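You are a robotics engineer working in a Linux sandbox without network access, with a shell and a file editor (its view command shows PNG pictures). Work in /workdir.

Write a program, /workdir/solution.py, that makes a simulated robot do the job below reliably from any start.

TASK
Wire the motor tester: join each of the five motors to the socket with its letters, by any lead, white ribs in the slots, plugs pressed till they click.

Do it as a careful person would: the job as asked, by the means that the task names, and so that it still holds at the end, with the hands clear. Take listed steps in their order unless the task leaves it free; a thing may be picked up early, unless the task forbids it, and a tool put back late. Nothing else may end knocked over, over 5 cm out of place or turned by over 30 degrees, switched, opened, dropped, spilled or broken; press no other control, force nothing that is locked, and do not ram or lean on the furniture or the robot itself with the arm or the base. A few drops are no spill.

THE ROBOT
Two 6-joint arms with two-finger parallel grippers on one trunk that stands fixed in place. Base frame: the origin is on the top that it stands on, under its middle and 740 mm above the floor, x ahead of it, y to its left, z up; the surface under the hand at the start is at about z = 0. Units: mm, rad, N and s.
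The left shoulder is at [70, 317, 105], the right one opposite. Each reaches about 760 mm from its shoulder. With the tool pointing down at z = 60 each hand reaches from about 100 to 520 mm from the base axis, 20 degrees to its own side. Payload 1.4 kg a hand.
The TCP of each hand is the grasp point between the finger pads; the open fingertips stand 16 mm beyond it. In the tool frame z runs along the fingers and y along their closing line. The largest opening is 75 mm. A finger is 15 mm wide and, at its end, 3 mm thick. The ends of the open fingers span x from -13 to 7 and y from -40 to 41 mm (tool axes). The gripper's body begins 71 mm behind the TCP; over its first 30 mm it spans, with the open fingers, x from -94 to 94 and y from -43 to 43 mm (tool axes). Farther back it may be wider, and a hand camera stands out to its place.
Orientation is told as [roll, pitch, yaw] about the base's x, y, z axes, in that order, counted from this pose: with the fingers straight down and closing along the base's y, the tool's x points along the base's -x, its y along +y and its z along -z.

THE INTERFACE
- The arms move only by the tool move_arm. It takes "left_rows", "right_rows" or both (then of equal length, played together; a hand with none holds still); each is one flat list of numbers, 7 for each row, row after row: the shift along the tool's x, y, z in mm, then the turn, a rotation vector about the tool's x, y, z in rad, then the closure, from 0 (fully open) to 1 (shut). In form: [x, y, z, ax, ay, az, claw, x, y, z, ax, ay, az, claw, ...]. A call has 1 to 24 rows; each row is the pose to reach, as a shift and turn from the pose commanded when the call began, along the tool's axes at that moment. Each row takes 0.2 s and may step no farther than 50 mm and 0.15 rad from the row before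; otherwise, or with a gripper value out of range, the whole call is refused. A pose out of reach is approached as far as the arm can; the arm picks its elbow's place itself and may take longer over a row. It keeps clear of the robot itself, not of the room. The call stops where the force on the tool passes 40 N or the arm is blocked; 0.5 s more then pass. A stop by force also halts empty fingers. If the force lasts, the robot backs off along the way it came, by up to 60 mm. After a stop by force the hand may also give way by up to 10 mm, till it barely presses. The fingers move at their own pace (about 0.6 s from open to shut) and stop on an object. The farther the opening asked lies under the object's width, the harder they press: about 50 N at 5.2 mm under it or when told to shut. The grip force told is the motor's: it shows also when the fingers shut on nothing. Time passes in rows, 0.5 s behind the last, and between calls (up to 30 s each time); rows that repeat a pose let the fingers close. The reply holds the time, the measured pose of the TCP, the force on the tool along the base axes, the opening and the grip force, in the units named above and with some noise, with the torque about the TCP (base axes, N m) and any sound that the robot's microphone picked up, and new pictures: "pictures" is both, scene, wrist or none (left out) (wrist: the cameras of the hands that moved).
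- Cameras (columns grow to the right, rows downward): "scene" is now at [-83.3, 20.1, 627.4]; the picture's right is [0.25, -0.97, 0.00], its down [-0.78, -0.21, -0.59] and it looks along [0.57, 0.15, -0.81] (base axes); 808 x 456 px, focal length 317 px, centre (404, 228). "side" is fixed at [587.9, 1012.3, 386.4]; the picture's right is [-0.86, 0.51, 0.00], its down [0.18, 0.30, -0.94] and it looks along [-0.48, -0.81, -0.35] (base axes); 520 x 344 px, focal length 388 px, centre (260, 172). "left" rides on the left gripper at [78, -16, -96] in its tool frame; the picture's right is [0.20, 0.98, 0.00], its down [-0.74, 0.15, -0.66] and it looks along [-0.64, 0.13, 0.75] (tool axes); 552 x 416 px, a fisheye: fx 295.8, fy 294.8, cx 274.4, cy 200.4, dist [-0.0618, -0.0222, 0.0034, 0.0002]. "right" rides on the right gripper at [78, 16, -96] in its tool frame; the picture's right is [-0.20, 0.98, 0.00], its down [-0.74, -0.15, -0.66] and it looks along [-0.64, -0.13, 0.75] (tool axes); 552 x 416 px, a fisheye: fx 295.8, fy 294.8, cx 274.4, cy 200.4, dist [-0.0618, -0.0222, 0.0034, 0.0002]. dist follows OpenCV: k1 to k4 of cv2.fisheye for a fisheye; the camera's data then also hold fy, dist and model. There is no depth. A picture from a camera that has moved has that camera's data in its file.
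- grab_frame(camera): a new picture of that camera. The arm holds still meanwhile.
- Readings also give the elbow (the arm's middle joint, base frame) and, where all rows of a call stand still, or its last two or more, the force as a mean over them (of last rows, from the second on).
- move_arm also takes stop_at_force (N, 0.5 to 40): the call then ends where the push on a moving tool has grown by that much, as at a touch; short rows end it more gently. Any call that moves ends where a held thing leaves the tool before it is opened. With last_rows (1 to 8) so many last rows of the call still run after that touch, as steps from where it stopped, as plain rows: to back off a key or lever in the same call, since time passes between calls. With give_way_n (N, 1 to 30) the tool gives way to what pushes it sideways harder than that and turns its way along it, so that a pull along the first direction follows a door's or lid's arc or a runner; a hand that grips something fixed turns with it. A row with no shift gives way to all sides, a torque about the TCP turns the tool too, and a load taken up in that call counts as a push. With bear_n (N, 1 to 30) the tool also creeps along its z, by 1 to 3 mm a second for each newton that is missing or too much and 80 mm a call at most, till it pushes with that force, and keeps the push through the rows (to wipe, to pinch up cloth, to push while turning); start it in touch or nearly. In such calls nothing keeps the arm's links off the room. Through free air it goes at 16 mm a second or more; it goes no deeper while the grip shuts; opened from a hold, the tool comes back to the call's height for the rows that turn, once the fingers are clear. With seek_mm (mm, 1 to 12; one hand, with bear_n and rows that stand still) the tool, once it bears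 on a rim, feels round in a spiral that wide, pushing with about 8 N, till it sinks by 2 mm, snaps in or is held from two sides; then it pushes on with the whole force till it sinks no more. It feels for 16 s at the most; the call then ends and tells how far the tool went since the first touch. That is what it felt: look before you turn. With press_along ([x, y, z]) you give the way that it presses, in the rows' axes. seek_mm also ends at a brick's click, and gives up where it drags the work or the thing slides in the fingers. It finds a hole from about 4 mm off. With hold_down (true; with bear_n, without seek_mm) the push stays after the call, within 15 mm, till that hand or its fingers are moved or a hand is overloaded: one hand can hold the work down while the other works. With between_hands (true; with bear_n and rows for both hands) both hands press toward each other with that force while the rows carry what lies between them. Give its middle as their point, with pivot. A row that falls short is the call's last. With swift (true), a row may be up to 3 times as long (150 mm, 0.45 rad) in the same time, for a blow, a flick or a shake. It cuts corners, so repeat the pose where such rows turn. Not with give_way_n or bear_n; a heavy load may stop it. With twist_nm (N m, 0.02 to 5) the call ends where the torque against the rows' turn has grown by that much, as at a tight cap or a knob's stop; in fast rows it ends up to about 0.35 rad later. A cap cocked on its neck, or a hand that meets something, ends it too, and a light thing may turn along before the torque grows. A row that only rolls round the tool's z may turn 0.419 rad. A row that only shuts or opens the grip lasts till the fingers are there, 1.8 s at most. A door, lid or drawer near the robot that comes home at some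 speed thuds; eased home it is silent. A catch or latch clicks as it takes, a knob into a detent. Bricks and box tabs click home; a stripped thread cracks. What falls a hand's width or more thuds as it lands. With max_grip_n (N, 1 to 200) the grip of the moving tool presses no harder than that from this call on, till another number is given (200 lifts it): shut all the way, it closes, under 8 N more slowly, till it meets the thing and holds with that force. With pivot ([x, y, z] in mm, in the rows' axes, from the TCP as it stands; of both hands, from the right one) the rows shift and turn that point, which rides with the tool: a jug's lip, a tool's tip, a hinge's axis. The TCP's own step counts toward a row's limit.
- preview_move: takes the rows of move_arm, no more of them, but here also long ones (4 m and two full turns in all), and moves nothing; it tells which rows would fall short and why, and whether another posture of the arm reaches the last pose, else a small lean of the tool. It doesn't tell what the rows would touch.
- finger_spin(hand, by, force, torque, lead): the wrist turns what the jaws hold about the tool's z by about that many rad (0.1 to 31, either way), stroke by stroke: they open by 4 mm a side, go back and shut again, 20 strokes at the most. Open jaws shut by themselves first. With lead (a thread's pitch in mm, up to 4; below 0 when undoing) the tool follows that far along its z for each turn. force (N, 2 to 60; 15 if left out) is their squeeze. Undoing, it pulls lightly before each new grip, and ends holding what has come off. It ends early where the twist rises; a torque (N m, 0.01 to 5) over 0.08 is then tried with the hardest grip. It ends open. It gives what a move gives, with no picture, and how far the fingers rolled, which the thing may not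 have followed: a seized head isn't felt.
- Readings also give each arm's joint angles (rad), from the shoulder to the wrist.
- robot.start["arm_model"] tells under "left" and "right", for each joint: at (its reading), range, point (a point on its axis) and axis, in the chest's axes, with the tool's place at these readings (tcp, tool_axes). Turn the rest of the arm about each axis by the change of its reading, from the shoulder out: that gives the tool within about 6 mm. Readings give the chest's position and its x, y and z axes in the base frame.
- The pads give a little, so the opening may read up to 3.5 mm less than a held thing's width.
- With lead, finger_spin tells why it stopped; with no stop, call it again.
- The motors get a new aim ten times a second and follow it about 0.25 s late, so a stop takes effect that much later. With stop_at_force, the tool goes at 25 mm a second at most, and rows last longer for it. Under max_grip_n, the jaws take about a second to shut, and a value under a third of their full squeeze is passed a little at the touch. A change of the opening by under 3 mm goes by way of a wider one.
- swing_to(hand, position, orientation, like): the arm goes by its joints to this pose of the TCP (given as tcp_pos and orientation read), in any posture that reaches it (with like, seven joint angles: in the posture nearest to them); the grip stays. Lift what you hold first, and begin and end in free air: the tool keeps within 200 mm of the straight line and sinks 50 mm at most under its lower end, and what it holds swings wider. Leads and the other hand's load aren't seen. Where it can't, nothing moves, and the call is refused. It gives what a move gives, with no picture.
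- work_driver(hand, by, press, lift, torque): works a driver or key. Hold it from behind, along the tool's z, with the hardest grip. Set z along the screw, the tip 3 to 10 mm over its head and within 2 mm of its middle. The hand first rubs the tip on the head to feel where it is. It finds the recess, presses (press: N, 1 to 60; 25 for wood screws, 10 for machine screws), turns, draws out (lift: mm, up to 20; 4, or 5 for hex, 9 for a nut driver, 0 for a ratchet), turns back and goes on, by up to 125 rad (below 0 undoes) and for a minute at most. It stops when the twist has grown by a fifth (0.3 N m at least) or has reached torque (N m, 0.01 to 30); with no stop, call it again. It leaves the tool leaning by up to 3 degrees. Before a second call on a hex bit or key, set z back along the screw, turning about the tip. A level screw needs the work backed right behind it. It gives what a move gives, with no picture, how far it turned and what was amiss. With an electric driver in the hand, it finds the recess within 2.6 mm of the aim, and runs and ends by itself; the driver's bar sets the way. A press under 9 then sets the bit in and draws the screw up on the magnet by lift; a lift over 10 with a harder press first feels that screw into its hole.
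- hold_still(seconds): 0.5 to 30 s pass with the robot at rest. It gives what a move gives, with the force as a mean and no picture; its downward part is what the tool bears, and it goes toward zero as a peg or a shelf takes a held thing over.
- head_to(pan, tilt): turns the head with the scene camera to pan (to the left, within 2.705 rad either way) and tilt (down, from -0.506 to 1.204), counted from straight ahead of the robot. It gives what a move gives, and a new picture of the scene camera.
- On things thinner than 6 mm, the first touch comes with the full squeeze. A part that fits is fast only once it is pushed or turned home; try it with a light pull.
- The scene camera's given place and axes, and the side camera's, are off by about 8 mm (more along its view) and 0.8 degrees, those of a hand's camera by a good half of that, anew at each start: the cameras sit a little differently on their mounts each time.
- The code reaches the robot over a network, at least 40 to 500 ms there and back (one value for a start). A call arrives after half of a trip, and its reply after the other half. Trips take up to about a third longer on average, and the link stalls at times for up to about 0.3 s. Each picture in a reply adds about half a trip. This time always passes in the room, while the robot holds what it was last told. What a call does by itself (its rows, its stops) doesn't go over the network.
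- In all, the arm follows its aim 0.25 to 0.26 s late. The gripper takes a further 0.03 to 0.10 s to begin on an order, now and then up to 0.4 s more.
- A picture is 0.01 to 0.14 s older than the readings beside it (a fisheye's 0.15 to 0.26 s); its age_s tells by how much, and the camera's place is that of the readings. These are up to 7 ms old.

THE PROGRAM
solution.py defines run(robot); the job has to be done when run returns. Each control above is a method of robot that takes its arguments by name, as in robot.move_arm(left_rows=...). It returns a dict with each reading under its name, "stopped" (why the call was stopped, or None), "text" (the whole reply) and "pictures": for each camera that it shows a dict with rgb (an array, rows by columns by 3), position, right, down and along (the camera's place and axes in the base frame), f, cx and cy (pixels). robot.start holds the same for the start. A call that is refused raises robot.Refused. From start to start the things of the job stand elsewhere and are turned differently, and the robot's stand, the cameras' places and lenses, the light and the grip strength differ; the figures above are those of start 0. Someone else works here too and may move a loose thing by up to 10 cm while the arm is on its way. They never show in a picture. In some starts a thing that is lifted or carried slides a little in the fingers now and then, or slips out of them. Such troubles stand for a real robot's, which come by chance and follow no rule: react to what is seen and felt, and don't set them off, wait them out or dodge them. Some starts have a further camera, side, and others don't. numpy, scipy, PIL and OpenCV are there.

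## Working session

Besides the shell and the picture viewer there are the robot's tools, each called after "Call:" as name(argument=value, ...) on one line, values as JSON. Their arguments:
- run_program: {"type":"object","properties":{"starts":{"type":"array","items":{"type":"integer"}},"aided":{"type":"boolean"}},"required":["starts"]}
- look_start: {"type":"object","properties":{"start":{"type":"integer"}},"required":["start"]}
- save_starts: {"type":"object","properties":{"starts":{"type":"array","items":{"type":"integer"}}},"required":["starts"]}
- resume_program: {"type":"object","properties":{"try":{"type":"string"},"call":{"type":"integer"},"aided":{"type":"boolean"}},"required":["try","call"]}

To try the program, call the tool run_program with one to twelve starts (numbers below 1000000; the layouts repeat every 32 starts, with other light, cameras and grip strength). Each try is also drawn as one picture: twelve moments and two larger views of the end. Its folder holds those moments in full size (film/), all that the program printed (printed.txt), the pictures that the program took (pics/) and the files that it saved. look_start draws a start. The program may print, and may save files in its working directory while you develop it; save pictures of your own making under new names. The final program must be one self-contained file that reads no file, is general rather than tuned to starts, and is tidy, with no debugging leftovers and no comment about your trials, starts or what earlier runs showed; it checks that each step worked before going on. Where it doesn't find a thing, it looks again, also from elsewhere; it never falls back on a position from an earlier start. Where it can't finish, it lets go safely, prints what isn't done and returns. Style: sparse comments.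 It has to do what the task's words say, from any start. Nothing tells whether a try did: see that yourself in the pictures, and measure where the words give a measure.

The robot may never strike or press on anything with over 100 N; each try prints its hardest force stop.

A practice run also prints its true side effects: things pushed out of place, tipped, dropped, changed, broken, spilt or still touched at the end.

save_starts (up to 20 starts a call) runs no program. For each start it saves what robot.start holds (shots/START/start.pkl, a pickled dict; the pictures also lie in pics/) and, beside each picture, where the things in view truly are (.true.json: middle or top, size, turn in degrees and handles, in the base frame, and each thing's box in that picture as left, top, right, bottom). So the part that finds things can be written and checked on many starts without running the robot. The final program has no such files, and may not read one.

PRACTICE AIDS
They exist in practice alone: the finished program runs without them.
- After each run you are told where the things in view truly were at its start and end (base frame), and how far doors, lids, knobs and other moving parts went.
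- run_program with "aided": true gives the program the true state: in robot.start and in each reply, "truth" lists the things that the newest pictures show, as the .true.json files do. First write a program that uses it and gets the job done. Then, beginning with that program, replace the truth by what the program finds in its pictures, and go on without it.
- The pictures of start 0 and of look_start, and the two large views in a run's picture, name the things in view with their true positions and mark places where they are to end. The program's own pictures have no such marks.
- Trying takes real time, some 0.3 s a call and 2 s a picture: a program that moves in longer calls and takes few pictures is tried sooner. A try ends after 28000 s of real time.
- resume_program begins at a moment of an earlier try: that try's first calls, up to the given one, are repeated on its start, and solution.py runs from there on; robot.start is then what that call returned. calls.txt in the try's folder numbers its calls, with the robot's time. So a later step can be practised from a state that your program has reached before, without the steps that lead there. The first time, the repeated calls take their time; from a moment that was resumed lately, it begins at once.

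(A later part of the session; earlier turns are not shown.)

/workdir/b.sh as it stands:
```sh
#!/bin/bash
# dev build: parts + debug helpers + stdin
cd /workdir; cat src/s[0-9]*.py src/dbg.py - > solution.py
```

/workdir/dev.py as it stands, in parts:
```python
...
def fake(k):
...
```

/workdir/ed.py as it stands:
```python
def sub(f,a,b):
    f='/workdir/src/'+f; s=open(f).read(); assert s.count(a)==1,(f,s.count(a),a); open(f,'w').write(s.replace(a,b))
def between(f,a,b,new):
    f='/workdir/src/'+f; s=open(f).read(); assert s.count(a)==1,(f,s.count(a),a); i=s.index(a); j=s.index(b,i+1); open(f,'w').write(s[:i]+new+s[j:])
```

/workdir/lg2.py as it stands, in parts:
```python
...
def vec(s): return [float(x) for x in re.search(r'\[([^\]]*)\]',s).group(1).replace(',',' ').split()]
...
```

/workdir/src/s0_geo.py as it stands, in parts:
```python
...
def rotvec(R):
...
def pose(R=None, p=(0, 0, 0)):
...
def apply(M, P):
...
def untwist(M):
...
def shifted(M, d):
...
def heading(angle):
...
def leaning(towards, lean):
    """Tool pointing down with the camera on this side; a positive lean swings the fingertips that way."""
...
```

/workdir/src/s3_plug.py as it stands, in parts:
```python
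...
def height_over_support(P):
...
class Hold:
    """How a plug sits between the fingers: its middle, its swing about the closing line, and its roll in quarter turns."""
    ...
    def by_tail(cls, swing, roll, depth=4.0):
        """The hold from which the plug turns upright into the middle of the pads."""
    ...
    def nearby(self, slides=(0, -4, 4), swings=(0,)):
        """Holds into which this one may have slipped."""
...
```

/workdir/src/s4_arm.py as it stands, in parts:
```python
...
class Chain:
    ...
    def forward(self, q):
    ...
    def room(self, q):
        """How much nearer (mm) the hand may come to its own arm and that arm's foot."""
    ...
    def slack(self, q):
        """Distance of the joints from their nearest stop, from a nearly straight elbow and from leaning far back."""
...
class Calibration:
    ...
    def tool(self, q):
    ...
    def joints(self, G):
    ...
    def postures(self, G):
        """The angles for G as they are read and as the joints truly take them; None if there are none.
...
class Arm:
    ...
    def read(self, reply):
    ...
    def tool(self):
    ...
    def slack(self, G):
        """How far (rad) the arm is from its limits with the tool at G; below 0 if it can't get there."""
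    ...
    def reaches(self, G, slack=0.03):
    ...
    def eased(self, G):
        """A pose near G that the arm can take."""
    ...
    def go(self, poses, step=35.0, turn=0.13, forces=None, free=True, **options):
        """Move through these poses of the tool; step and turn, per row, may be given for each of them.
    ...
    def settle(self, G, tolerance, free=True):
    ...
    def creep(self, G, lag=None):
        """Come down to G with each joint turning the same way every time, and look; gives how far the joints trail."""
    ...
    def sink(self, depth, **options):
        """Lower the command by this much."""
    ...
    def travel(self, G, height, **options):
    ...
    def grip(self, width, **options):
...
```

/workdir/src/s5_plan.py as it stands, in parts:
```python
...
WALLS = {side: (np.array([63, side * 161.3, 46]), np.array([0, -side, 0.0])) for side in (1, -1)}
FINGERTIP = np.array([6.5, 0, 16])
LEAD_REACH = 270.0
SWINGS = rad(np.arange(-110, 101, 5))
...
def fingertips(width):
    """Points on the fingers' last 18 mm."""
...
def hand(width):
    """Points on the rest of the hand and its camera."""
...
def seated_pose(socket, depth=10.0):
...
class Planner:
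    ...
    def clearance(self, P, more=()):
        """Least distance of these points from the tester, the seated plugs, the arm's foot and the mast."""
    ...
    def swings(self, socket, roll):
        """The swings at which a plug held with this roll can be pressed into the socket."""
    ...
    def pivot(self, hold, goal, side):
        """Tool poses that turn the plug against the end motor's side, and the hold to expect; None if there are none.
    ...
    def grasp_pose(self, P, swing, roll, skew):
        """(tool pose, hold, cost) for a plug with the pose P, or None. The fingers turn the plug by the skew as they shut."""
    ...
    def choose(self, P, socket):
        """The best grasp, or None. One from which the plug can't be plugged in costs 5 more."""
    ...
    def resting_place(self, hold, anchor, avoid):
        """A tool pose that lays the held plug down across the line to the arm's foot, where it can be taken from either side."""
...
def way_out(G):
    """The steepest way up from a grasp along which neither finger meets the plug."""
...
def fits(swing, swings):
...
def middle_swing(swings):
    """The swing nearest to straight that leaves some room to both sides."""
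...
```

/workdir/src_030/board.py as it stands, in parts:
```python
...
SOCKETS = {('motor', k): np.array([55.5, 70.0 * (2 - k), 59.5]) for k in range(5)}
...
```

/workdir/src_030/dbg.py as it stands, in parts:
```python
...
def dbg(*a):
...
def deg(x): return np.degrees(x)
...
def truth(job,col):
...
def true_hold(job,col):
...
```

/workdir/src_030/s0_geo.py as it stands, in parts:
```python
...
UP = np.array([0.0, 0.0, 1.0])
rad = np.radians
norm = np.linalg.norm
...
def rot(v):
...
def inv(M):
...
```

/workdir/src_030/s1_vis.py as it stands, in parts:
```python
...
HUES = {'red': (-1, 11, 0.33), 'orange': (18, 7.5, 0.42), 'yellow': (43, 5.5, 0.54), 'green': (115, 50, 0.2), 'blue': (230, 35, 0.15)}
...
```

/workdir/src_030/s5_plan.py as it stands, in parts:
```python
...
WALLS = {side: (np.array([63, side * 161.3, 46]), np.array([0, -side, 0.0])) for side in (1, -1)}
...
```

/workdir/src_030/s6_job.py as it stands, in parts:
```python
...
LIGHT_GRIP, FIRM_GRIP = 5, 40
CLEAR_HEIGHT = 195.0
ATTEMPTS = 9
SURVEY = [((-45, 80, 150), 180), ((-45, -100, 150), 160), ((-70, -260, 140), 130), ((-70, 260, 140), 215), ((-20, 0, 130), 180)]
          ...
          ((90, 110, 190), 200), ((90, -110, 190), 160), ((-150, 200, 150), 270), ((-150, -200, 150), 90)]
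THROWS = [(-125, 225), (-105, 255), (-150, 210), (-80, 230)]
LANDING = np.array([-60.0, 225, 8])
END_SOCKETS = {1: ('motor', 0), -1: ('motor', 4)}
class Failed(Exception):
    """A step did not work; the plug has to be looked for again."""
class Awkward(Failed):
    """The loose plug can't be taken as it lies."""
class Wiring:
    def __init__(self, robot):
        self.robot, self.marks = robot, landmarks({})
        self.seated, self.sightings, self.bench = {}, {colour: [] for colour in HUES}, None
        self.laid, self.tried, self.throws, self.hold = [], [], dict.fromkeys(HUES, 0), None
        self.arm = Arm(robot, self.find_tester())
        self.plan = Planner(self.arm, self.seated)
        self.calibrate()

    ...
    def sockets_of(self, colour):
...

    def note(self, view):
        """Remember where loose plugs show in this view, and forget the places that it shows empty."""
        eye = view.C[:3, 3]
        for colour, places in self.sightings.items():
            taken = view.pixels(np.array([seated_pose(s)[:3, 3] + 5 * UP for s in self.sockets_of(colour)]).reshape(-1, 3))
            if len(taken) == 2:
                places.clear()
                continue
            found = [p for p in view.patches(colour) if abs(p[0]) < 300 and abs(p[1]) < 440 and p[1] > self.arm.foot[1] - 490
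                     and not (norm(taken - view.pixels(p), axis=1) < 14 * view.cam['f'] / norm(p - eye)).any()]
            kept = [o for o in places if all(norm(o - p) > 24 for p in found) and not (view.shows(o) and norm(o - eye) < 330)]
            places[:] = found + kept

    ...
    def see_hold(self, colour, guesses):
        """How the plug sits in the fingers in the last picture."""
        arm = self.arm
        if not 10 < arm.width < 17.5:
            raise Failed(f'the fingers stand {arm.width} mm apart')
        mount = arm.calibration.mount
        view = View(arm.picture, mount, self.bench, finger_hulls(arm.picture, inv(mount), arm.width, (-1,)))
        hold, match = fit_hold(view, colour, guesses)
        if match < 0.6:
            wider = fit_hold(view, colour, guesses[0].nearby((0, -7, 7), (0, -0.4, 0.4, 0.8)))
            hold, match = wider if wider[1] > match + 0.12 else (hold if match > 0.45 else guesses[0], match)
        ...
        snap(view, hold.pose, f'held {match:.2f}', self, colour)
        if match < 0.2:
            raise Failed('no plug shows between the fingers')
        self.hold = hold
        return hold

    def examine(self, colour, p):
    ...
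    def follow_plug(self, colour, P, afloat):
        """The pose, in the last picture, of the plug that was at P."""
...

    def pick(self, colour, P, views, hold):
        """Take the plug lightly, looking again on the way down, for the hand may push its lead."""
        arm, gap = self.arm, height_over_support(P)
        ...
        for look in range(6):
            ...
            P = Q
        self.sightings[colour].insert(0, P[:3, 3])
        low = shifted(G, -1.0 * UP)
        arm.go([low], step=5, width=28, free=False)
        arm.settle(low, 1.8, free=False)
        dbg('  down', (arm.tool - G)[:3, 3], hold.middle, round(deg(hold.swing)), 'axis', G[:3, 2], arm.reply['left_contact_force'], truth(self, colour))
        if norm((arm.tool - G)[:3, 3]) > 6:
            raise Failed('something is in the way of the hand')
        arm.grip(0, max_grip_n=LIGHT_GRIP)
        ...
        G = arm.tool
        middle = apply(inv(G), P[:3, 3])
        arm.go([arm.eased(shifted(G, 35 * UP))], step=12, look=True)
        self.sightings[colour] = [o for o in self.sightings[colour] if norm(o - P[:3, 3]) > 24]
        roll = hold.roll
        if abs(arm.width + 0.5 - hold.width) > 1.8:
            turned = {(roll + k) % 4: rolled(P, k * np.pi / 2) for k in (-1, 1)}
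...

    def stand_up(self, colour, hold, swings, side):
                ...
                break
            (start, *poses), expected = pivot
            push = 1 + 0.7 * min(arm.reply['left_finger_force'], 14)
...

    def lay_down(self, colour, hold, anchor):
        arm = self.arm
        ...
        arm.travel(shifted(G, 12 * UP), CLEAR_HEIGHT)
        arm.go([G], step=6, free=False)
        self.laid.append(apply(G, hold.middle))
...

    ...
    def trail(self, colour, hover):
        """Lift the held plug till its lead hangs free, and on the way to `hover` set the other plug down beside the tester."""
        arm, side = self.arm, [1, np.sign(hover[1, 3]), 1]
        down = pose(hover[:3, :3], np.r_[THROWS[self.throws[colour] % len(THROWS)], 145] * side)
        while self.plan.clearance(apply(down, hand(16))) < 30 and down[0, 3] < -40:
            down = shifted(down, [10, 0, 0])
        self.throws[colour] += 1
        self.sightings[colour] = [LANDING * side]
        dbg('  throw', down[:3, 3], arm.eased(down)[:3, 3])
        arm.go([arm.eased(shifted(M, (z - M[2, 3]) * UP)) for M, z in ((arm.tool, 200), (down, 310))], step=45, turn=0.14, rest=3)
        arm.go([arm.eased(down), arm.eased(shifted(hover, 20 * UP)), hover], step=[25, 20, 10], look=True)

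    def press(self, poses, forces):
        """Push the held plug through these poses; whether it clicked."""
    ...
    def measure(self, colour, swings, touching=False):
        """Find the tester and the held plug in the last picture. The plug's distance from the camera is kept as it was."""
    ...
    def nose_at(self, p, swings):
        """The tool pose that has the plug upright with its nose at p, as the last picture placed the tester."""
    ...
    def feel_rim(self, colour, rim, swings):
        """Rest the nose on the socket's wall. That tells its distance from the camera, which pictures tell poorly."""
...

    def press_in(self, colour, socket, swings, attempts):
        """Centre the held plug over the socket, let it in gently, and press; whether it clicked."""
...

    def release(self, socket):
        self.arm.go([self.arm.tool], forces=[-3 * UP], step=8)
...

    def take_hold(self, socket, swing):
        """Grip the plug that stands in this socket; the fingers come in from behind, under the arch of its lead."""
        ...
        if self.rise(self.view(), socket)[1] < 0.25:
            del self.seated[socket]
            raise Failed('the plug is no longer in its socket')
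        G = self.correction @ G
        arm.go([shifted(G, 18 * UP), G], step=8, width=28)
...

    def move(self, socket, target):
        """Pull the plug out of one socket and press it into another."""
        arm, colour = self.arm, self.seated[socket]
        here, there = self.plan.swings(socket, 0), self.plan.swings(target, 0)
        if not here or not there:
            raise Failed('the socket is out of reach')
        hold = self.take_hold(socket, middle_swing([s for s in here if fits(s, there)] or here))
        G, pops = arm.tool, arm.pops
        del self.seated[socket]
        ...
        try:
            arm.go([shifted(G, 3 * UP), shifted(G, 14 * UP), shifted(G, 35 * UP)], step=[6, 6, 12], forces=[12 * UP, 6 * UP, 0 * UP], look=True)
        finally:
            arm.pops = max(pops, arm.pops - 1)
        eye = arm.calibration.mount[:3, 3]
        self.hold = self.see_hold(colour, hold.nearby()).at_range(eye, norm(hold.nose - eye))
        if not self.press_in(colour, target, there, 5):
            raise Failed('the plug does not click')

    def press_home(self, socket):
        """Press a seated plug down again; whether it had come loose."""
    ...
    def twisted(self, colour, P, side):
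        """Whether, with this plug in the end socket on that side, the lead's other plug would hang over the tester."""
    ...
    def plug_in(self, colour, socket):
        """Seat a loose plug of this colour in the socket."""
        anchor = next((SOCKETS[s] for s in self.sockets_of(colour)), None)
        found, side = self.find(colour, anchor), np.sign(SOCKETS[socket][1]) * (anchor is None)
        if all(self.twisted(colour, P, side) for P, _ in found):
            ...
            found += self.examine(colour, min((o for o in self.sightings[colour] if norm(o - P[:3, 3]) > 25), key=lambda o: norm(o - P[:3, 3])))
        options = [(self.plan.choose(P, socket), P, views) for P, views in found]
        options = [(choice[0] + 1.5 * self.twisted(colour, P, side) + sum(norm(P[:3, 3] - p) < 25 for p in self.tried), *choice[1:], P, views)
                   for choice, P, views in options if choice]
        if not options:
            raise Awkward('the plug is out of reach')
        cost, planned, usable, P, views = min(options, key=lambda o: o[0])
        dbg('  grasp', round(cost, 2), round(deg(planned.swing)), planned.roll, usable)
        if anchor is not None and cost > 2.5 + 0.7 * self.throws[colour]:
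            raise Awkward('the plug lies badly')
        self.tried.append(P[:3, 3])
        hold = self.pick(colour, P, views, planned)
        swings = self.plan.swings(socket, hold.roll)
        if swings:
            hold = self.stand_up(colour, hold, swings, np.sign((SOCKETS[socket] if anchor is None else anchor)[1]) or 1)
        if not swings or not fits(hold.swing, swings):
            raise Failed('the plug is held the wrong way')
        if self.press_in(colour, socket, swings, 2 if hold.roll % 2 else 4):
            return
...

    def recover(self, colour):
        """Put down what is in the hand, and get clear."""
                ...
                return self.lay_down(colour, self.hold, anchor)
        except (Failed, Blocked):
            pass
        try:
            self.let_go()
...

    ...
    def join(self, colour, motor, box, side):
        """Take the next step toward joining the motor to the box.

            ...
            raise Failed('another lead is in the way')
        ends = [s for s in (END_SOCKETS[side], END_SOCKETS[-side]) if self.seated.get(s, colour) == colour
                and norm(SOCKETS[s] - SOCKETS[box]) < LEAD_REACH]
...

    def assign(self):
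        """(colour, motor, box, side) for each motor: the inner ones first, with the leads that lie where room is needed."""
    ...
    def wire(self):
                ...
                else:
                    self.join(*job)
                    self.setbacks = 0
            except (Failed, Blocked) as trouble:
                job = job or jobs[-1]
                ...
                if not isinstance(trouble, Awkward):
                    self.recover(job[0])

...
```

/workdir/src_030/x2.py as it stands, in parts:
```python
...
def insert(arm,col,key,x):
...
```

```bash
cd /workdir && python3 - <<'E'
from ed import *
f='s6_job.py'
sub(f,"ATTEMPTS = 9","ATTEMPTS = 14")
sub(f,"THROWS = [(-125, 225), (-105, 255), (-150, 210), (-80, 230)]\n","THROWS = [(-85, 235, 0), (-85, 255, 70), (-85, 255, -70), (-30, 280, 0), (-120, 225, 0)]\nSWEEPS = np.array([[0, 1.0, 0], [0, -1, 0], [0.9, 0, 0], [-0.9, 0, 0]])\n")
sub(f,"self.laid, self.tried, self.throws, self.hold = [], [], dict.fromkeys(HUES, 0), None","self.laid, self.throws, self.hold = [], dict.fromkeys(HUES, 0), None")
between(f,"    def pick(self","        self.sightings[colour].insert(0, P[:3, 3])\n        low","""    def pick(self, colour, P, views, grasp):
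        \"\"\"Take the plug lightly, looking again on the way down, for the hand may push its lead.\"\"\"
        arm, gap = self.arm, height_over_support(P)
        afloat = gap if gap > 4 and len(views) > 1 else 0.0
        heights, planned = [36, 12], P
        for look in range(6):
            _, G, hold, skew = grasp
            same = self.plan.grasp_pose(P, hold.swing, hold.roll, skew)
            if same and norm(untwist(inv(planned) @ P) * np.repeat([1, 30], 3)) < 5:
                G, hold, _ = same
            else:
                planned, grasp = P, self.plan.grasp(P, hold.roll, SWINGS[SWINGS * hold.swing >= 0], arm.tool)
                if grasp is None or grasp.tool[:3, 0] @ arm.tool[:3, 0] < 0.7:
                    raise Failed('the plug has moved to where it cannot be taken this way')
                _, G, hold, skew = grasp
            if not heights:
                break
            above = shifted(G, heights.pop(0) * way_out(G))
            if look == 0:
                arm.travel(above, max(above[2, 3] + 35, arm.tool[2, 3]), width=40, look=True)
            else:
                arm.go([above], step=10, width=32, look=True)
            Q = self.follow_plug(colour, P, afloat)
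            if not heights and look < 3 and norm(apply(Q, [0, 0, -14]) - apply(P, [0, 0, -14])) > 4:
                heights = [8]
            P = Q
""")
sub(f,"arm.go([low], step=5, width=28, free=False)","arm.go([low], step=5, width=32 if skew else 28, free=False)")
sub(f,"round(deg(hold.swing)), 'axis'","round(deg(hold.swing)), 'axis'") 
sub(f,"        if norm((arm.tool - G)[:3, 3]) > 6:\n","        dbg('  skew', round(deg(skew)))\n        if norm((arm.tool - G)[:3, 3]) > 6:\n")
sub(f,"        middle = apply(inv(G), P[:3, 3])\n        arm.go(","        middle = apply(inv(pose(rot(-skew * UP) @ G[:3, :3], G[:3, 3])), P[:3, 3])\n        arm.go(")
sub(f,"        if abs(arm.width + 0.5 - hold.width) > 1.8:","        if not -1.8 < arm.width + 0.5 - hold.width < 1.8 + 10 * abs(skew):")
between(f,"            (start, *poses), expected = pivot","    def lay_down(","""            arc, leans, expected = pivot
            push = 1 + 0.7 * min(arm.reply['left_finger_force'], 14)
            dbg('  pivot', 0, arc[0][:3, 3], inward, 'goal', round(deg(goal)), deg(np.array(swings))[[0, -1]], 'expect', expected.middle, round(deg(expected.swing)))
            arm.travel(shifted(arc[0], 3 * UP - 10 * inward), 0 if attempt else CLEAR_HEIGHT)
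            arm.go(arc, step=[5, 6, 8, 8], forces=np.outer([0.6, 1, 1, 1], push * inward), rest=1)
            dbg('  first', push, (arm.tool - arc[-1])[:3, 3], truth(self, colour), true_hold(self, colour))
            if (arc[-1] - arm.tool)[:3, 3] @ inward > 3:
                push *= 1.5
                arm.go(arc[-1:], step=8, forces=[push * inward], rest=1)
                dbg('  push', push, (arm.tool - arc[-1])[:3, 3], truth(self, colour))
            arm.go(leans, step=12, turn=0.1, forces=[0.8 * push * inward] * len(leans), rest=1)
            dbg('  wall', 0, (arm.tool - leans[-1])[:3, 3], deg(rotvec(leans[-1][:3, :3].T @ arm.tool[:3, :3])), truth(self, colour))
            low = shifted(leans[-1], (LEDGE - apply(leans[-1], expected.tip)[2]) * UP)
            arm.go([low], step=5, forces=[0.4 * push * inward - 0.8 * push * UP], rest=1)
            for _ in range(4):
                dbg('  tamp', (arm.tool - low)[:3, 3], true_hold(self, colour))
                if (arm.tool - low)[2, 3] < 2:
                    break
                arm.sink(min((arm.tool - low)[2, 3], 8), rest=1)
            away = shifted(leans[-1], -8 * inward)
            back = arm.eased(shifted(away, [-20, 0, 10] - (80 if self.seated else 0) * inward))
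            arm.go([away, back], step=[10, 30], look=True)  # backward, so that the camera slips out from under any lead
            hold = self.see_hold(colour, expected.nearby((0, -4, 3), (0, 0.2, -0.15)) + expected.nearby((0,), (0.45,)))
        return hold

""")
between(f,"        arm, side = self.arm, [1, np.sign(hover[1, 3]), 1]","        self.throws[colour] += 1","""        arm, side = self.arm, [1, np.sign(hover[1, 3]), 1]
        x, y, turn = np.multiply(THROWS[self.throws[colour] % len(THROWS)], side)
        down = pose(rot(rad(turn) * UP) @ hover[:3, :3], (x, y, 145))
        if not arm.reaches(arm.eased(down), 0.02):
            down[:3, :3] = hover[:3, :3]
        while self.plan.clearance(apply(down, hand(16))) < 30 and down[0, 3] < -40:
            down = shifted(down, [10, 0, 0])
""")
sub(f,"""        arm.go([arm.eased(shifted(M, (z - M[2, 3]) * UP)) for M, z in ((arm.tool, 200), (down, 310))], step=45, turn=0.14, rest=3)
        arm.go([arm.eased(down), arm.eased(shifted(hover, 20 * UP)), hover], step=[25, 20, 10], look=True)
""","""        arm.go([arm.eased(shifted(M, (z - M[2, 3]) * UP)) for M, z in ((arm.tool, 200), (down, 310))], step=45, turn=0.14, rest=3)
        late = [pose(down[:3, :3], (down[:3, 3] + hover[:3, 3]) / 2)] if turn else []
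        arm.go([arm.eased(M) for M in [down, *late, shifted(hover, 20 * UP)]] + [hover], step=[25] + [20] * len(late) + [20, 10], look=True)
""")
between(f,"    def press_in(","    def release(","""    def centre(self, colour, rim, swings, sweep):
        \"\"\"Bring the nose just over the socket; gives its height. A sweep across the rim pushes off a lead that lies there.\"\"\"
        arm, lag = self.arm, None
        if sweep is not None:
            start, end = (self.nose_at(rim + d * sweep + 1.5 * UP, swings) for d in (-23, 14))
            arm.go([shifted(arm.tool, 10 * UP), shifted(start, 10 * UP), start], step=[10, 12, 5])
            arm.settle(start, 1.0)
            arm.go([end], step=6, free=False)
        for _ in range(4):
            if sweep is None:
                lag = arm.creep(self.nose_at(rim + 3 * UP, swings), lag)
            else:
                arm.go([self.nose_at(rim + 2 * UP, swings)], step=5, look=True)
            self.measure(colour, swings)
            miss = apply(self.seen_tool, self.hold.nose) - rim
            dbg('  miss', miss, sweep)
            if norm(miss[:2]) < 1.2 and miss[2] > (0.5 if sweep is None else -3):
                break
        return miss[2]

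    def press_in(self, colour, socket, swings, presses):
        \"\"\"Centre the held plug over the socket, let it in gently, and press; whether it clicked.\"\"\"
        arm, rim, sweeps, sweep = self.arm, SOCKETS[socket], list(SWEEPS), None
        arm.grip(0, max_grip_n=FIRM_GRIP)
        self.correction = np.eye(4)
        hover = self.nose_at(rim + 16 * UP, swings)
        if self.sockets_of(colour):
            arm.travel(hover, CLEAR_HEIGHT, look=True)
        else:
            self.trail(colour, hover)
        while presses:
            self.measure(colour, swings)
            self.feel_rim(colour, rim, swings)
            arm.sink(self.centre(colour, rim, swings, sweep) + 7, rest=1)
            depth = rim[2] - apply(inv(self.correction) @ arm.tool, self.hold.nose)[2]
            dbg('  light', round(depth, 1), arm.reply['left_contact_force'])
            if depth > 2.0 and self.press([self.nose_at(rim - d * UP, swings) for d in (7, 10)], [8, 15]):
                dbg('  pressed', True, apply(inv(self.correction) @ arm.tool, self.hold.nose) - rim, arm.reply['left_contact_force'], truth(self, colour))
                self.seated[socket] = colour
                self.release(socket)
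                return True
            dbg('  pressed', False, apply(inv(self.correction) @ arm.tool, self.hold.nose) - rim, arm.reply['left_contact_force'], truth(self, colour))
            arm.go([arm.tool, self.nose_at(rim + 4 * UP, swings), self.nose_at(rim + 16 * UP, swings)], step=8, look=True)
            sweep = sweeps.pop(0) if depth <= 2.0 and sweeps else None
            presses -= sweep is None
        return False

""")
sub(f,"""        try:
            arm.go([shifted(G, 3 * UP), shifted(G, 14 * UP), shifted(G, 35 * UP)], step=[6, 6, 12], forces=[12 * UP, 6 * UP, 0 * UP], look=True)
        finally:
            arm.pops = max(pops, arm.pops - 1)
""","""        try:
            arm.go([shifted(G, 3 * UP), shifted(G, 14 * UP), shifted(G, 35 * UP)], step=[6, 6, 12], forces=[12 * UP, 6 * UP, 0 * UP], look=True)
        finally:
            if arm.pops == pops and arm.width < 10:
                self.seated[socket] = colour
            arm.pops = max(pops, arm.pops - 1)
""")
sub(f,"self.press_in(colour, target, there, 5)","self.press_in(colour, target, there, 4)")
between(f,"        options = [(self.plan.choose(P, socket), P, views) for P, views in found]","        swings = self.plan.swings(socket, hold.roll)\n        if swings:\n","""        options = [(self.plan.choose(P, socket), P, views) for P, views in found]
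        options = [(grasp.cost + 1.5 * self.twisted(colour, P, side), grasp, P, views) for grasp, P, views in options if grasp]
        if not options:
            raise Awkward('the plug is out of reach')
        cost, grasp, P, views = min(options, key=lambda o: o[0])
        dbg('  grasp', round(cost, 2), round(deg(grasp.hold.swing)), grasp.hold.roll, cost < 5)
        if anchor is not None and cost > 2.8 + 0.4 * self.throws[colour]:
            raise Awkward('the plug lies badly')
        self.plan.tried.append(grasp.tool)
        hold = self.pick(colour, P, views, grasp)
        self.plan.tried.pop()
""")
sub(f,"2 if hold.roll % 2 else 4):","2 if hold.roll % 2 else 3):")
sub('s5_plan.py',"FINGERTIP = np","LEDGE = 9.5\nFINGERTIP = np")
E
cat lg2.py
```

```text
import sys,re
# very condensed log: lg2.py RUN START [from-time] [to-time]
L=open(f'/workdir/runs/{sys.argv[1]}_start{sys.argv[2]}/log.txt').read().split('\n'); t0=float(sys.argv[3]) if len(sys.argv)>3 else 0; t1=float(sys.argv[4]) if len(sys.argv)>4 else 1e9
def sq(s):
    s=re.sub(r'np\.float\d+','',s); s=re.sub(r' +',' ',s); s=s.replace('[ ','[').replace('. ',' ').replace('.]',']').replace(' ]',']'); s=re.sub(r'([ \[(-])0\.',r'\1.',s); return s.strip()
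def vec(s): return [float(x) for x in re.search(r'\[([^\]]*)\]',s).group(1).replace(',',' ').split()]
def nearest(l,p):
    T=re.findall(r'<\[([^\]]*)\] (y\S+ t\d+)>',l)
    if not T: return ''
    c,r=min(T,key=lambda t:sum((float(a)-b)**2 for a,b in zip(t[0].split(),p))); return '<'+' '.join(f'{float(a):.0f}' for a in c.split())+' '+r+'>'
strip=lambda l: re.sub(r' ?<[^>]*>','',l)
t=0; out=''; last=[0,0,0]; prev=''
for l in L:
    w=l.split()
    if not w or w[0] in('go','fix','cal','fingers') or l[0]=='{': continue
    k=w[0]; s=''
    if k=='==':
        t=float(re.search(r' t (\S+)',l).group(1)); s='\n'+sq(l).replace("('motor', ",'m').replace("('box', ",'b').replace("'",'').replace(')','').replace('(','').replace(',','')
    elif k=='snap': s=f'#{w[1]}' if prev in('plug',) or low else ''
    elif k in('plug','near'):
        last=vec(l); m=float(re.findall(r'\] (-?\d\.\d+)',strip(l))[0]); low=m<.7
        if k=='plug': V=re.findall(r'\[[^\]]*\]',l); s=f' | P[{last[0]:.0f} {last[1]:.0f} {last[2]:.0f}]n'+sq(V[1])+'r'+sq(V[2])+f'{m:.2f}'[1:]+nearest(l,last)
        else: s=f' n{m:.2f}'.replace('0.','.')
    elif k=='down':
        e=vec(l); s=f' down[{e[0]:.0f} {e[1]:.0f} {e[2]:.0f}]s'+re.search(r'\] (-?\d+) axis',l).group(1)+nearest(l,last)
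    elif k=='held':
        e=vec(l); r=strip(l).split(']')[1].split(); low=float(r[2])<.7; T=re.search(r'T\[([^\]]*)\]',l); T=[float(x) for x in T.group(1).split()] if T else None
        s=f' H{e[0]:.0f},{e[2]:.0f}s{r[0]}'+(f'r{r[1]}' if r[1]!='0' else '')+(f' m{r[2]}' if low else '')+(f' F{float(r[5]):.0f}' if prev in('down','stalled','wall') else '')+(f'(T{T[0]:.0f},{T[2]:.0f})' if T and prev!='miss' else '')
        if prev=='miss' or (prev=='held' and not low and not pv): s=''
    elif k=='pivot': e=vec(l); s=f' | piv[{e[0]:.0f} {e[1]:.0f}]g'+w[w.index('goal')+1]; last=e
    elif k=='push': s=' +'
    elif k=='wall': e=vec(l); s=f' wall[{e[0]:.0f} {e[1]:.0f} {e[2]:.0f}]'+nearest(l,last).split('y')[-1]
    elif k=='miss': e=vec(l); s=f' m({e[0]:.1f},{e[1]:.1f})'
    elif k=='pressed': e=vec(l); s=f' {"OK" if w[1]=="True" else "NO"}[{e[0]:.0f} {e[1]:.0f} {e[2]:.0f}]'
    elif k=='rise': r=strip(l); e=vec(r); m=float(r.split(']')[1]); low=m<.5; s=f' rise{e[2]:.0f}/{m:.2f}'
    elif k=='HEARD': s=' '+w[1].upper() if w[1]!='snap' else ''
    elif k=='grasp': s=f' | G{w[1]} s{w[2]}r{w[3]}'+('' if w[4]=='True' else ' unusable')
    else: s=' '+sq(strip(l))[:150]
    pv=k=='pivot' or (k in('snap','fix') and 'pv' in dir() and pv and prev!='held')
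    if k not in('snap','HEARD'): prev=k
    if t0<=t<=t1: out+=s
print(out)
```

```bash
cd /workdir && python3 - <<'E'
from ed import *
f='s6_job.py'
sub(f,"self.laid, self.throws, self.hold = [], dict.fromkeys(HUES, 0), None","self.laid, self.throws, self.hold, self.carried = [], dict.fromkeys(HUES, 0), None, None")
sub(f,"        self.hold = hold\n        return hold\n","        self.hold, self.carried = hold, colour\n        return hold\n")
between(f,"    def lay_down(","        arm.go([G], step=6, free=False)","""    def lay_down(self):
        \"\"\"Put the held plug down. A wholly loose lead is first let hang, so that it comes to lie another way.\"\"\"
        arm, colour, hold = self.arm, self.carried, self.hold
        avoid = [p for c, places in self.sightings.items() if c != colour for p in places[:2]] + self.laid[-3:]
        G = self.plan.resting_place(hold, self.anchor(colour), avoid)
        if G is None:
            raise Failed('no place to lay the plug')
        dbg('  lay', G[:3, 3], G[:3, 0])
        if self.sockets_of(colour):
            arm.travel(shifted(G, 12 * UP), CLEAR_HEIGHT)
        else:
            aside = 70 * heading(rad(20 + 140 * len(self.laid) % 210)) * [1, np.sign(G[1, 3]), 0]
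            arm.travel(arm.eased(shifted(G, aside + 130 * UP)), 300)
            arm.go([shifted(G, 12 * UP)], step=25)
""")
sub(f,"    def note(self","    def anchor(self, colour):\n        return next((SOCKETS[s] for s in self.sockets_of(colour)), None)\n\n    def note(self")
sub(f,"        anchor = next((SOCKETS[s] for s in self.sockets_of(colour)), None)\n        found, side","        anchor = self.anchor(colour)\n        found, side")
between(f,"    def recover(","        except (Failed, Blocked):\n            pass\n        try:","""    def recover(self):
        \"\"\"Put down what is in the hand, and get clear.\"\"\"
        try:
            if self.hold and 10 < self.arm.width < 17.5:
                return self.lay_down()
""")
sub(f,"self.recover(job[0])","self.recover()")
between(f,"    def move(","        G, pops = arm.tool","""    def pull(self, socket, swings=()):
        \"\"\"Draw the plug out of this socket, held with one of these swings if that can be.\"\"\"
        arm, colour, here = self.arm, self.seated[socket], self.plan.swings(socket, 0)
        if not here:
            raise Failed('the socket is out of reach')
        hold = self.take_hold(socket, middle_swing([s for s in here if swings and fits(s, swings)] or here))
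""")
sub(f,"        del self.seated[socket]\n        self.hold = hold\n","        del self.seated[socket]\n        self.hold, self.carried = hold, colour\n")
sub(f,"""        if not self.press_in(colour, target, there, 4):
""","""
    def move(self, socket, target):
        colour, swings = self.seated[socket], self.plan.swings(target, 0)
        if not swings:
            raise Failed('the socket is out of reach')
        self.pull(socket, swings)
        if not self.press_in(colour, target, swings, 4):
""")
between(f,"        ends = [s for s in (END_SOCKETS[side]","    def assign(","""        end = motor if motor in END_SOCKETS.values() else END_SOCKETS[side]
        if len(held) == 2:
            self.move(*(s for s in held if s not in (motor, box)), *(s for s in (motor, box) if s not in held))
        elif held and self.setbacks < 2:
            self.plug_in(colour, motor if box in held else box)
            if held == [motor]:
                self.press_home(motor)
        elif self.seated.get(end, colour) != colour:
            self.pull(end)
            self.lay_down()
            return
        elif held:
            self.setbacks = 0
            self.move(held[0], end)
        else:
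            self.plug_in(colour, end)
        self.setbacks = 0

""")
sub(f,"                    self.join(*job)\n                    self.setbacks = 0\n","                    self.join(*job)\n")
s=open('lg2.py').read()
s=s.replace("    elif k=='push'","    elif k=='tamp': e=vec(l); T=re.search(r'T\\[([^\\]]*)\\]',l); s=f' t{e[2]:.0f}'\n    elif k=='skew': s=f'k{w[1]}' if w[1]!='0' else ''\n    elif k=='push'").replace("s=f' m({e[0]:.1f},{e[1]:.1f})'","s=f' m({e[0]:.1f},{e[1]:.1f})'+('' if 'None' in l else 'S')").replace("if k not in('snap','HEARD')","if k not in('snap','HEARD','skew','tamp')")
open('lg2.py','w').write(s)
E
sed -n '/def join/,/def assign/p' src/s6_job.py; cat > t53.py <<'E'
from dev import *
for k in (2,10,0,6,14,3,5):
    arm,pl,B=fake(k); out=[]
    for side in (1,-1):
        for roll,sw in ((0,80),(1,100),(1,65)):
            h=Hold.by_tail(rad(sw),roll); sock=END_SOCKETS[side] if roll==0 else ('box',1)
            p=pl.pivot(h,middle_swing(pl.swings(sock,roll)),side)
            arc,leans,e=p; low=shifted(leans[-1],(LEDGE-apply(leans[-1],e.tip)[2])*UP); inward=WALLS[side][1]
            back=arm.eased(shifted(leans[-1],-88*inward+[-20,0,10]))
            out.append(f"{round(deg(e.swing))},{min(arm.slack(G) for G in arc+leans+[low,back]):.2f},z{arc[0][2,3]:.0f}/{low[2,3]:.0f},c{min(apply(G,hand(16)[-12:])[:,2].min() for G in arc):.0f},f{min(apply(G,np.r_[fingertips(16),hand(16)])[:,2].min() for G in arc+[low]):.0f}")
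    print(k,out)
    out=[]
    for side in (1,-1):
        hov=seated_pose(END_SOCKETS[side],-16)@inv(Hold.by_tail(middle_swing(pl.swings(END_SOCKETS[side],0)),0).pose)
        for x,y,t in THROWS:
            d=pose(rot(rad(t)*UP)@hov[:3,:3],(x,y*side,145)); e=arm.eased(d); hi=arm.eased(shifted(d,165*UP))
            out.append(f"{arm.slack(e):.2f}/{norm((e-d)[:3,3]):.0f}/{arm.slack(hi):.2f}/{norm((hi-d)[:2,3]):.0f}")
    print('   ',*out)
E
python3 t53.py
```

```text
    def join(self, colour, motor, box, side):
        """Take the next step toward joining the motor to the box.

        The first plug waits in the motor at the end of the row, for only there does the second come to lie in the open.
        """
        held = self.sockets_of(colour)
        if any(self.seated.get(s, colour) != colour for s in (motor, box)):
            raise Failed('another lead is in the way')
        end = motor if motor in END_SOCKETS.values() else END_SOCKETS[side]
        if len(held) == 2:
            self.move(*(s for s in held if s not in (motor, box)), *(s for s in (motor, box) if s not in held))
        elif held and self.setbacks < 2:
            self.plug_in(colour, motor if box in held else box)
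            if held == [motor]:
                self.press_home(motor)
        elif self.seated.get(end, colour) != colour:
            self.pull(end)
            self.lay_down()
            return
        elif held:
            self.setbacks = 0
            self.move(held[0], end)
        else:
            self.plug_in(colour, end)
        self.setbacks = 0

    def assign(self):
2 ['2,0.33,z32/44,c96,f15', '2,0.30,z22/44,c86,f5', '2,0.32,z42/44,c106,f25', '10,0.23,z32/45,c96,f15', '8,0.04,z22/44,c86,f5', '6,0.06,z42/44,c106,f25']
    0.14/0/0.04/0 0.15/0/0.04/0 0.08/0/0.06/10 0.17/0/0.06/118 0.10/0/0.05/20 0.04/0/0.09/30 -0.34/0/-0.34/36 0.08/0/0.14/36 0.19/12/0.16/42 0.08/0/0.06/30
10 ['2,0.24,z32/44,c96,f15', '2,0.21,z22/44,c86,f5', '2,0.24,z42/44,c106,f25', '6,0.06,z32/44,c96,f15', '4,0.05,z22/44,c86,f5', '4,0.11,z42/44,c106,f25']
    0.16/0/0.04/0 0.17/0/0.04/6 0.11/0/0.04/0 0.14/0/0.07/78 0.14/0/0.04/0 0.10/0/0.06/4 -0.22/0/-0.21/24 0.08/0/0.15/8 0.07/6/0.09/36 0.13/0/0.07/10
0 ['2,0.14,z32/44,c96,f15', '2,0.09,z22/44,c86,f5', '2,0.13,z42/44,c106,f25', '2,0.05,z32/44,c96,f15', '2,0.06,z22/44,c86,f5', '2,0.05,z42/44,c106,f25']
    0.16/0/0.07/94 0.15/0/0.17/112 -0.00/0/0.03/6 0.10/0/0.07/24 0.16/0/0.05/6 0.13/0/0.06/54 -0.11/0/-0.08/12 0.11/0/0.17/72 0.05/0/0.06/16 0.15/0/0.06/60
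6 ['2,0.05,z32/44,c96,f15', '2,0.06,z22/44,c86,f5', '2,0.05,z42/44,c106,f25', '2,0.15,z32/44,c96,f15', '2,0.10,z22/44,c86,f5', '2,0.15,z42/44,c106,f25']
    0.14/0/0.06/54 0.11/0/0.17/72 -0.13/0/-0.11/12 0.05/0/0.07/6 0.15/0/0.06/84 0.16/0/0.07/104 -0.02/0/0.01/0 0.16/0/0.18/112 0.11/0/0.08/48 0.15/0/0.04/0
14 ['2,0.29,z32/44,c96,f15', '-22,0.04,z22/46,c86,f5', '-22,0.04,z42/45,c106,f23', '2,0.08,z32/44,c96,f15', '0,0.07,z22/44,c86,f5', '-2,0.07,z42/44,c106,f25']
    0.13/0/0.04/0 0.16/0/0.04/0 -0.04/0/0.04/10 0.16/0/0.07/104 0.09/0/0.08/20 0.11/0/0.06/10 -0.36/0/-0.34/18 0.06/0/0.17/42 0.05/0/0.06/36 0.13/0/0.06/16
3 ['2,0.20,z32/44,c96,f15', '2,0.15,z22/44,c86,f5', '2,0.20,z42/44,c106,f25', '2,0.13,z32/44,c96,f15', '2,0.07,z22/44,c86,f5', '2,0.13,z42/44,c106,f25']
    0.15/0/0.04/6 0.17/0/0.17/132 -0.22/0/-0.18/0 0.13/0/0.06/54 0.14/0/0.04/0 0.15/0/0.06/70 -0.28/0/-0.25/6 0.15/0/0.17/102 0.10/0/0.06/24 0.15/0/0.04/6
5 ['2,0.08,z32/44,c96,f15', '2,0.05,z22/44,c86,f5', '2,0.08,z42/44,c106,f25', '2,0.22,z32/44,c96,f15', '2,0.18,z22/44,c86,f5', '2,0.22,z42/44,c106,f25']
    0.14/0/0.07/60 0.13/0/0.18/82 -0.29/0/-0.26/6 0.08/0/0.07/10 0.15/0/0.04/6 0.15/0/0.04/0 -0.16/0/-0.12/0 0.17/0/0.18/142 0.14/0/0.06/64 0.13/0/0.04/0
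```

```bash
cd /workdir && cat > t54.py <<'E'
from dev import *
np.set_printoptions(precision=2)
for k in (2,10,0,6,14,3,5):
    arm,pl,B=fake(k); out=[]
    for r in (0,1,3):
        for s in ([('motor',i) for i in range(5)] if r==0 else [('motor',0),('motor',4)])+[('box',i) for i in range(5)]:
            sw=deg(np.array(pl.swings(s,r))).round().astype(int); 
            if len(sw)==0 or sw.min()>-4 or sw.max()<8: out.append(f'r{r}{s[0][0]}{s[1]}:'+(f'{sw.min()}..{sw.max()}' if len(sw) else '-'))
    print(k,B[:2,3].round(),*out)
arm,pl,B=fake(0); hov=seated_pose(END_SOCKETS[1],-16)@inv(Hold.by_tail(0,0).pose)
for z in (145,200,260,310):
    G=arm.eased(pose(hov[:3,:3],(-85,235,z))); print(G[:3,3],G[:3,2],arm.calibration.postures(G))
E
python3 t54.py
```

```text
2 [296. 160.] r0m4:4..24 r1m4:- r1b2:-24..-4 r1b3:-24..-20 r1b4:- r3m4:4..24
10 [317. 218.] r0m4:0..24 r1m4:-24..-12 r1b3:-24..0 r1b4:-24..-16 r3m4:0..24
0 [306. 272.] r1b4:-24..4
6 [299. 330.] r3m0:-24..4 r3b0:-24..0
14 [251. 225.] r0b0:-24..-12 r0b1:-24..0 r1m4:-24..-24 r1b1:-24..-20 r1b3:-24..-8 r1b4:- r3b0:-24..-12
3 [248. 287.] r0b1:-24..-12 r0b2:-24..-8 r1m4:-24..0 r1b2:-24..-20 r1b3:0..12 r1b4:-24..-4 r3b0:-24..4 r3b1:-
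5 [251. 335.] r0b2:-24..-12 r0b3:-24..-4 r3m0:-24..-4 r3b0:-24..-8
[-85. 235. 145.] [ 0.  0. -1.] [[-0.78  0.09  1.66  1.4   1.57 -0.8 ]
 [-0.78  0.09  1.66  1.4   1.57 -0.8 ]]
[-85. 235. 200.] [ 0.08  0.1  -0.99] [[-0.77  0.01  1.51  1.49  1.59 -0.79]
 [-0.77  0.01  1.51  1.49  1.59 -0.79]]
[-85. 235. 260.] [ 0.22  0.28 -0.94] [[-0.75 -0.11  1.4   1.5   1.62 -0.78]
 [-0.75 -0.11  1.4   1.5   1.62 -0.78]]
[-19.4  320.79 310.  ] [ 0.32  0.42 -0.85] [[-0.79  0.23  0.86  1.49  1.63 -0.82]
 [-0.79  0.23  0.86  1.49  1.63 -0.82]]
```

```bash
cd /workdir && cat > x_prev.py <<'E'
def run(robot):
    job=Wiring(robot); arm=job.arm; ch=arm.chain; out=[]
    arm.travel(arm.eased(pose(leaning([-1,0,0],0),(30,0,150))),150)
    back=inv(ch.forward(arm.command))
    for s in [('box',i) for i in range(5)]:
        for roll in (0,1,3):
            for d in (-15,10,28):
                Gs=[seated_pose(s,d)@inv(Hold.by_tail(sw,roll).pose) for sw in rad(np.arange(-28,29,4))]
                qs=[arm.calibration.joints(G) for G in Gs]
                ok=[(k,q) for k,q in enumerate(qs) if q is not None and arm.chain.slack(arm.calibration.postures(Gs[k]))>0.02]
                if not ok: continue
                ok=sorted(ok,key=lambda o:-ch.room(o[1]))
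                qs=[arm.command+(ok[0][1]-arm.command)*t for t in (.25,.5,.75)]+[q for _,q in ok]
                rows=[float(v) for q in qs for v in (*untwist(back@ch.forward(q)),0.8)]
                try: t=robot.preview_move(left_rows=rows)['text']
                except robot.Refused as e: t='REF '+str(e)
                out.append((qs,t,s,roll,d,[k*4-28 for k,_ in ok]))
    _pickle.dump(out,open('prev.pkl','wb'))
E
./b.sh < x_prev.py
```

```text
(no output)
```

Call:
run_program(starts=[14,3,5], aided=true)

```text
start 14: the program ran to its end; ended at 32 s after 49 calls; force stops 0; side effects: none; picture: runs/034_start14/film.png
truly, at the start (base frame, mm): red-plugged lead middle [111.0, 543.0, 3.0]; red lead plug middle [41.0, 461.0, 6.0], turned -28.0 degrees; red lead plug middle [80.0, 440.0, 6.0], turned -28.0 degrees; blue-plugged lead middle [256.0, 550.0, 4.0]; blue lead plug middle [219.0, 445.0, 6.0], turned -11.0 degrees; blue lead plug middle [249.0, 450.0, 6.0], turned -18.0 degrees; green-plugged lead middle [314.0, 546.0, 4.0]; green lead plug middle [306.0, 442.0, 6.0], turned 9.0 degrees; green lead plug middle [348.0, 441.0, 6.0], turned 9.0 degrees; yellow-plugged lead middle [143.0, -159.0, 3.0]; yellow lead plug middle [122.0, -53.0, 6.0], turned 180.0 degrees; yellow lead plug middle [166.0, -53.0, 6.0], turned 180.0 degrees; orange-plugged lead middle [388.0, -98.0, 3.0]; orange lead plug middle [325.0, -11.0, 6.0], turned -156.0 degrees; orange lead plug middle [365.0, 7.0, 6.0], turned -156.0 degrees; ring gear middle [240.0, -315.0, 14.0], turned -90.0 degrees
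truly, at the end (base frame, mm): red-plugged lead middle [111.0, 543.0, 3.0]; red lead plug middle [41.0, 461.0, 6.0], turned -28.0 degrees; red lead plug middle [80.0, 440.0, 6.0], turned -28.0 degrees; blue-plugged lead middle [256.0, 550.0, 4.0]; blue lead plug middle [219.0, 445.0, 6.0], turned -11.0 degrees; blue lead plug middle [249.0, 450.0, 6.0], turned -18.0 degrees; green-plugged lead middle [314.0, 546.0, 4.0]; green lead plug middle [306.0, 442.0, 6.0], turned 9.0 degrees; green lead plug middle [348.0, 441.0, 6.0], turned 9.0 degrees; yellow-plugged lead middle [143.0, -159.0, 3.0]; yellow lead plug middle [122.0, -53.0, 6.0], turned 180.0 degrees; yellow lead plug middle [166.0, -53.0, 6.0], turned 180.0 degrees; orange-plugged lead middle [388.0, -98.0, 3.0]; orange lead plug middle [325.0, -11.0, 6.0], turned -156.0 degrees; orange lead plug middle [365.0, 7.0, 6.0], turned -156.0 degrees; ring gear middle [240.0, -315.0, 14.0], turned -90.0 degrees

start 3: the program ran to its end; ended at 24 s after 52 calls; force stops 0; side effects: none; picture: runs/034_start3/film.png
truly, at the start (base frame, mm): red-plugged lead middle [138.0, 647.0, 3.0]; red lead plug middle [126.0, 540.0, 6.0], turned 6.0 degrees; red lead plug middle [170.0, 544.0, 6.0], turned 6.0 degrees; blue-plugged lead middle [167.0, 588.0, 12.0]; blue lead plug middle [127.0, 489.0, 6.0], turned -4.0 degrees; blue lead plug middle [171.0, 486.0, 6.0], turned -4.0 degrees; green-plugged lead middle [309.0, 613.0, 3.0]; green lead plug middle [339.0, 509.0, 6.0], turned 28.0 degrees; green lead plug middle [378.0, 529.0, 6.0], turned 28.0 degrees; yellow-plugged lead middle [68.0, -59.0, 3.0]; yellow lead plug middle [62.0, 49.0, 6.0], turned 172.0 degrees; yellow lead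 plug middle [105.0, 43.0, 6.0], turned 172.0 degrees; orange-plugged lead middle [386.0, -90.0, 3.0]; orange lead plug middle [317.0, -7.0, 6.0], turned -152.0 degrees; orange lead plug middle [356.0, 14.0, 6.0], turned -152.0 degrees; wiring chart middle [542.0, 284.0, 133.0], turned -94.0 degrees
truly, at the end (base frame, mm): red-plugged lead middle [138.0, 647.0, 3.0]; red lead plug middle [126.0, 540.0, 6.0], turned 6.0 degrees; red lead plug middle [170.0, 544.0, 6.0], turned 6.0 degrees; blue-plugged lead middle [167.0, 588.0, 12.0]; blue lead plug middle [127.0, 489.0, 6.0], turned -4.0 degrees; blue lead plug middle [171.0, 486.0, 6.0], turned -4.0 degrees; green-plugged lead middle [309.0, 613.0, 3.0]; green lead plug middle [339.0, 509.0, 6.0], turned 28.0 degrees; green lead plug middle [378.0, 529.0, 6.0], turned 28.0 degrees; yellow-plugged lead middle [68.0, -59.0, 3.0]; yellow lead plug middle [62.0, 49.0, 6.0], turned 172.0 degrees; yellow lead plug middle [105.0, 43.0, 6.0], turned 172.0 degrees; orange-plugged lead middle [386.0, -90.0, 3.0]; orange lead plug middle [317.0, -7.0, 6.0], turned -152.0 degrees; orange lead plug middle [356.0, 14.0, 6.0], turned -152.0 degrees; ring gear middle [240.0, -265.0, 14.0], turned -90.0 degrees

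start 5: the program ran to its end; ended at 33 s after 52 calls; force stops 0; side effects: none; picture: runs/034_start5/film.png
truly, at the start (base frame, mm): red-plugged lead middle [48.0, 638.0, 3.0]; red lead plug middle [85.0, 536.0, 6.0], turned 32.0 degrees; red lead plug middle [122.0, 560.0, 6.0], turned 32.0 degrees; blue-plugged lead middle [198.0, 654.0, 3.0]; blue lead plug middle [179.0, 548.0, 6.0], turned 2.0 degrees; blue lead plug middle [223.0, 549.0, 6.0], turned 2.0 degrees; green-plugged lead middle [362.0, 684.0, 3.0]; green lead plug middle [323.0, 582.0, 6.0], turned -10.0 degrees; green lead plug middle [366.0, 575.0, 6.0], turned -10.0 degrees; yellow-plugged lead middle [96.0, 71.0, 3.0]; yellow lead plug middle [58.0, 172.0, 6.0], turned -171.0 degrees; yellow lead plug middle [101.0, 179.0, 6.0], turned -171.0 degrees; orange-plugged lead middle [244.0, -13.0, 3.0]; orange lead plug middle [216.0, 92.0, 6.0], turned -177.0 degrees; orange lead plug middle [260.0, 94.0, 6.0], turned -177.0 degrees; wiring chart middle [546.0, 229.0, 133.0], turned -89.0 degrees
truly, at the end (base frame, mm): red-plugged lead middle [48.0, 638.0, 3.0]; red lead plug middle [85.0, 536.0, 6.0], turned 32.0 degrees; red lead plug middle [122.0, 560.0, 6.0], turned 32.0 degrees; blue-plugged lead middle [198.0, 654.0, 3.0]; blue lead plug middle [179.0, 548.0, 6.0], turned 2.0 degrees; blue lead plug middle [223.0, 549.0, 6.0], turned 2.0 degrees; green-plugged lead middle [362.0, 684.0, 3.0]; green lead plug middle [323.0, 582.0, 6.0], turned -10.0 degrees; green lead plug middle [366.0, 575.0, 6.0], turned -10.0 degrees; yellow-plugged lead middle [96.0, 71.0, 3.0]; yellow lead plug middle [58.0, 172.0, 6.0], turned -171.0 degrees; yellow lead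 plug middle [101.0, 179.0, 6.0], turned -171.0 degrees; orange-plugged lead middle [244.0, -13.0, 3.0]; orange lead plug middle [216.0, 92.0, 6.0], turned -177.0 degrees; orange lead plug middle [260.0, 94.0, 6.0], turned -177.0 degrees; ring gear middle [240.0, -215.0, 14.0], turned -90.0 degrees
```

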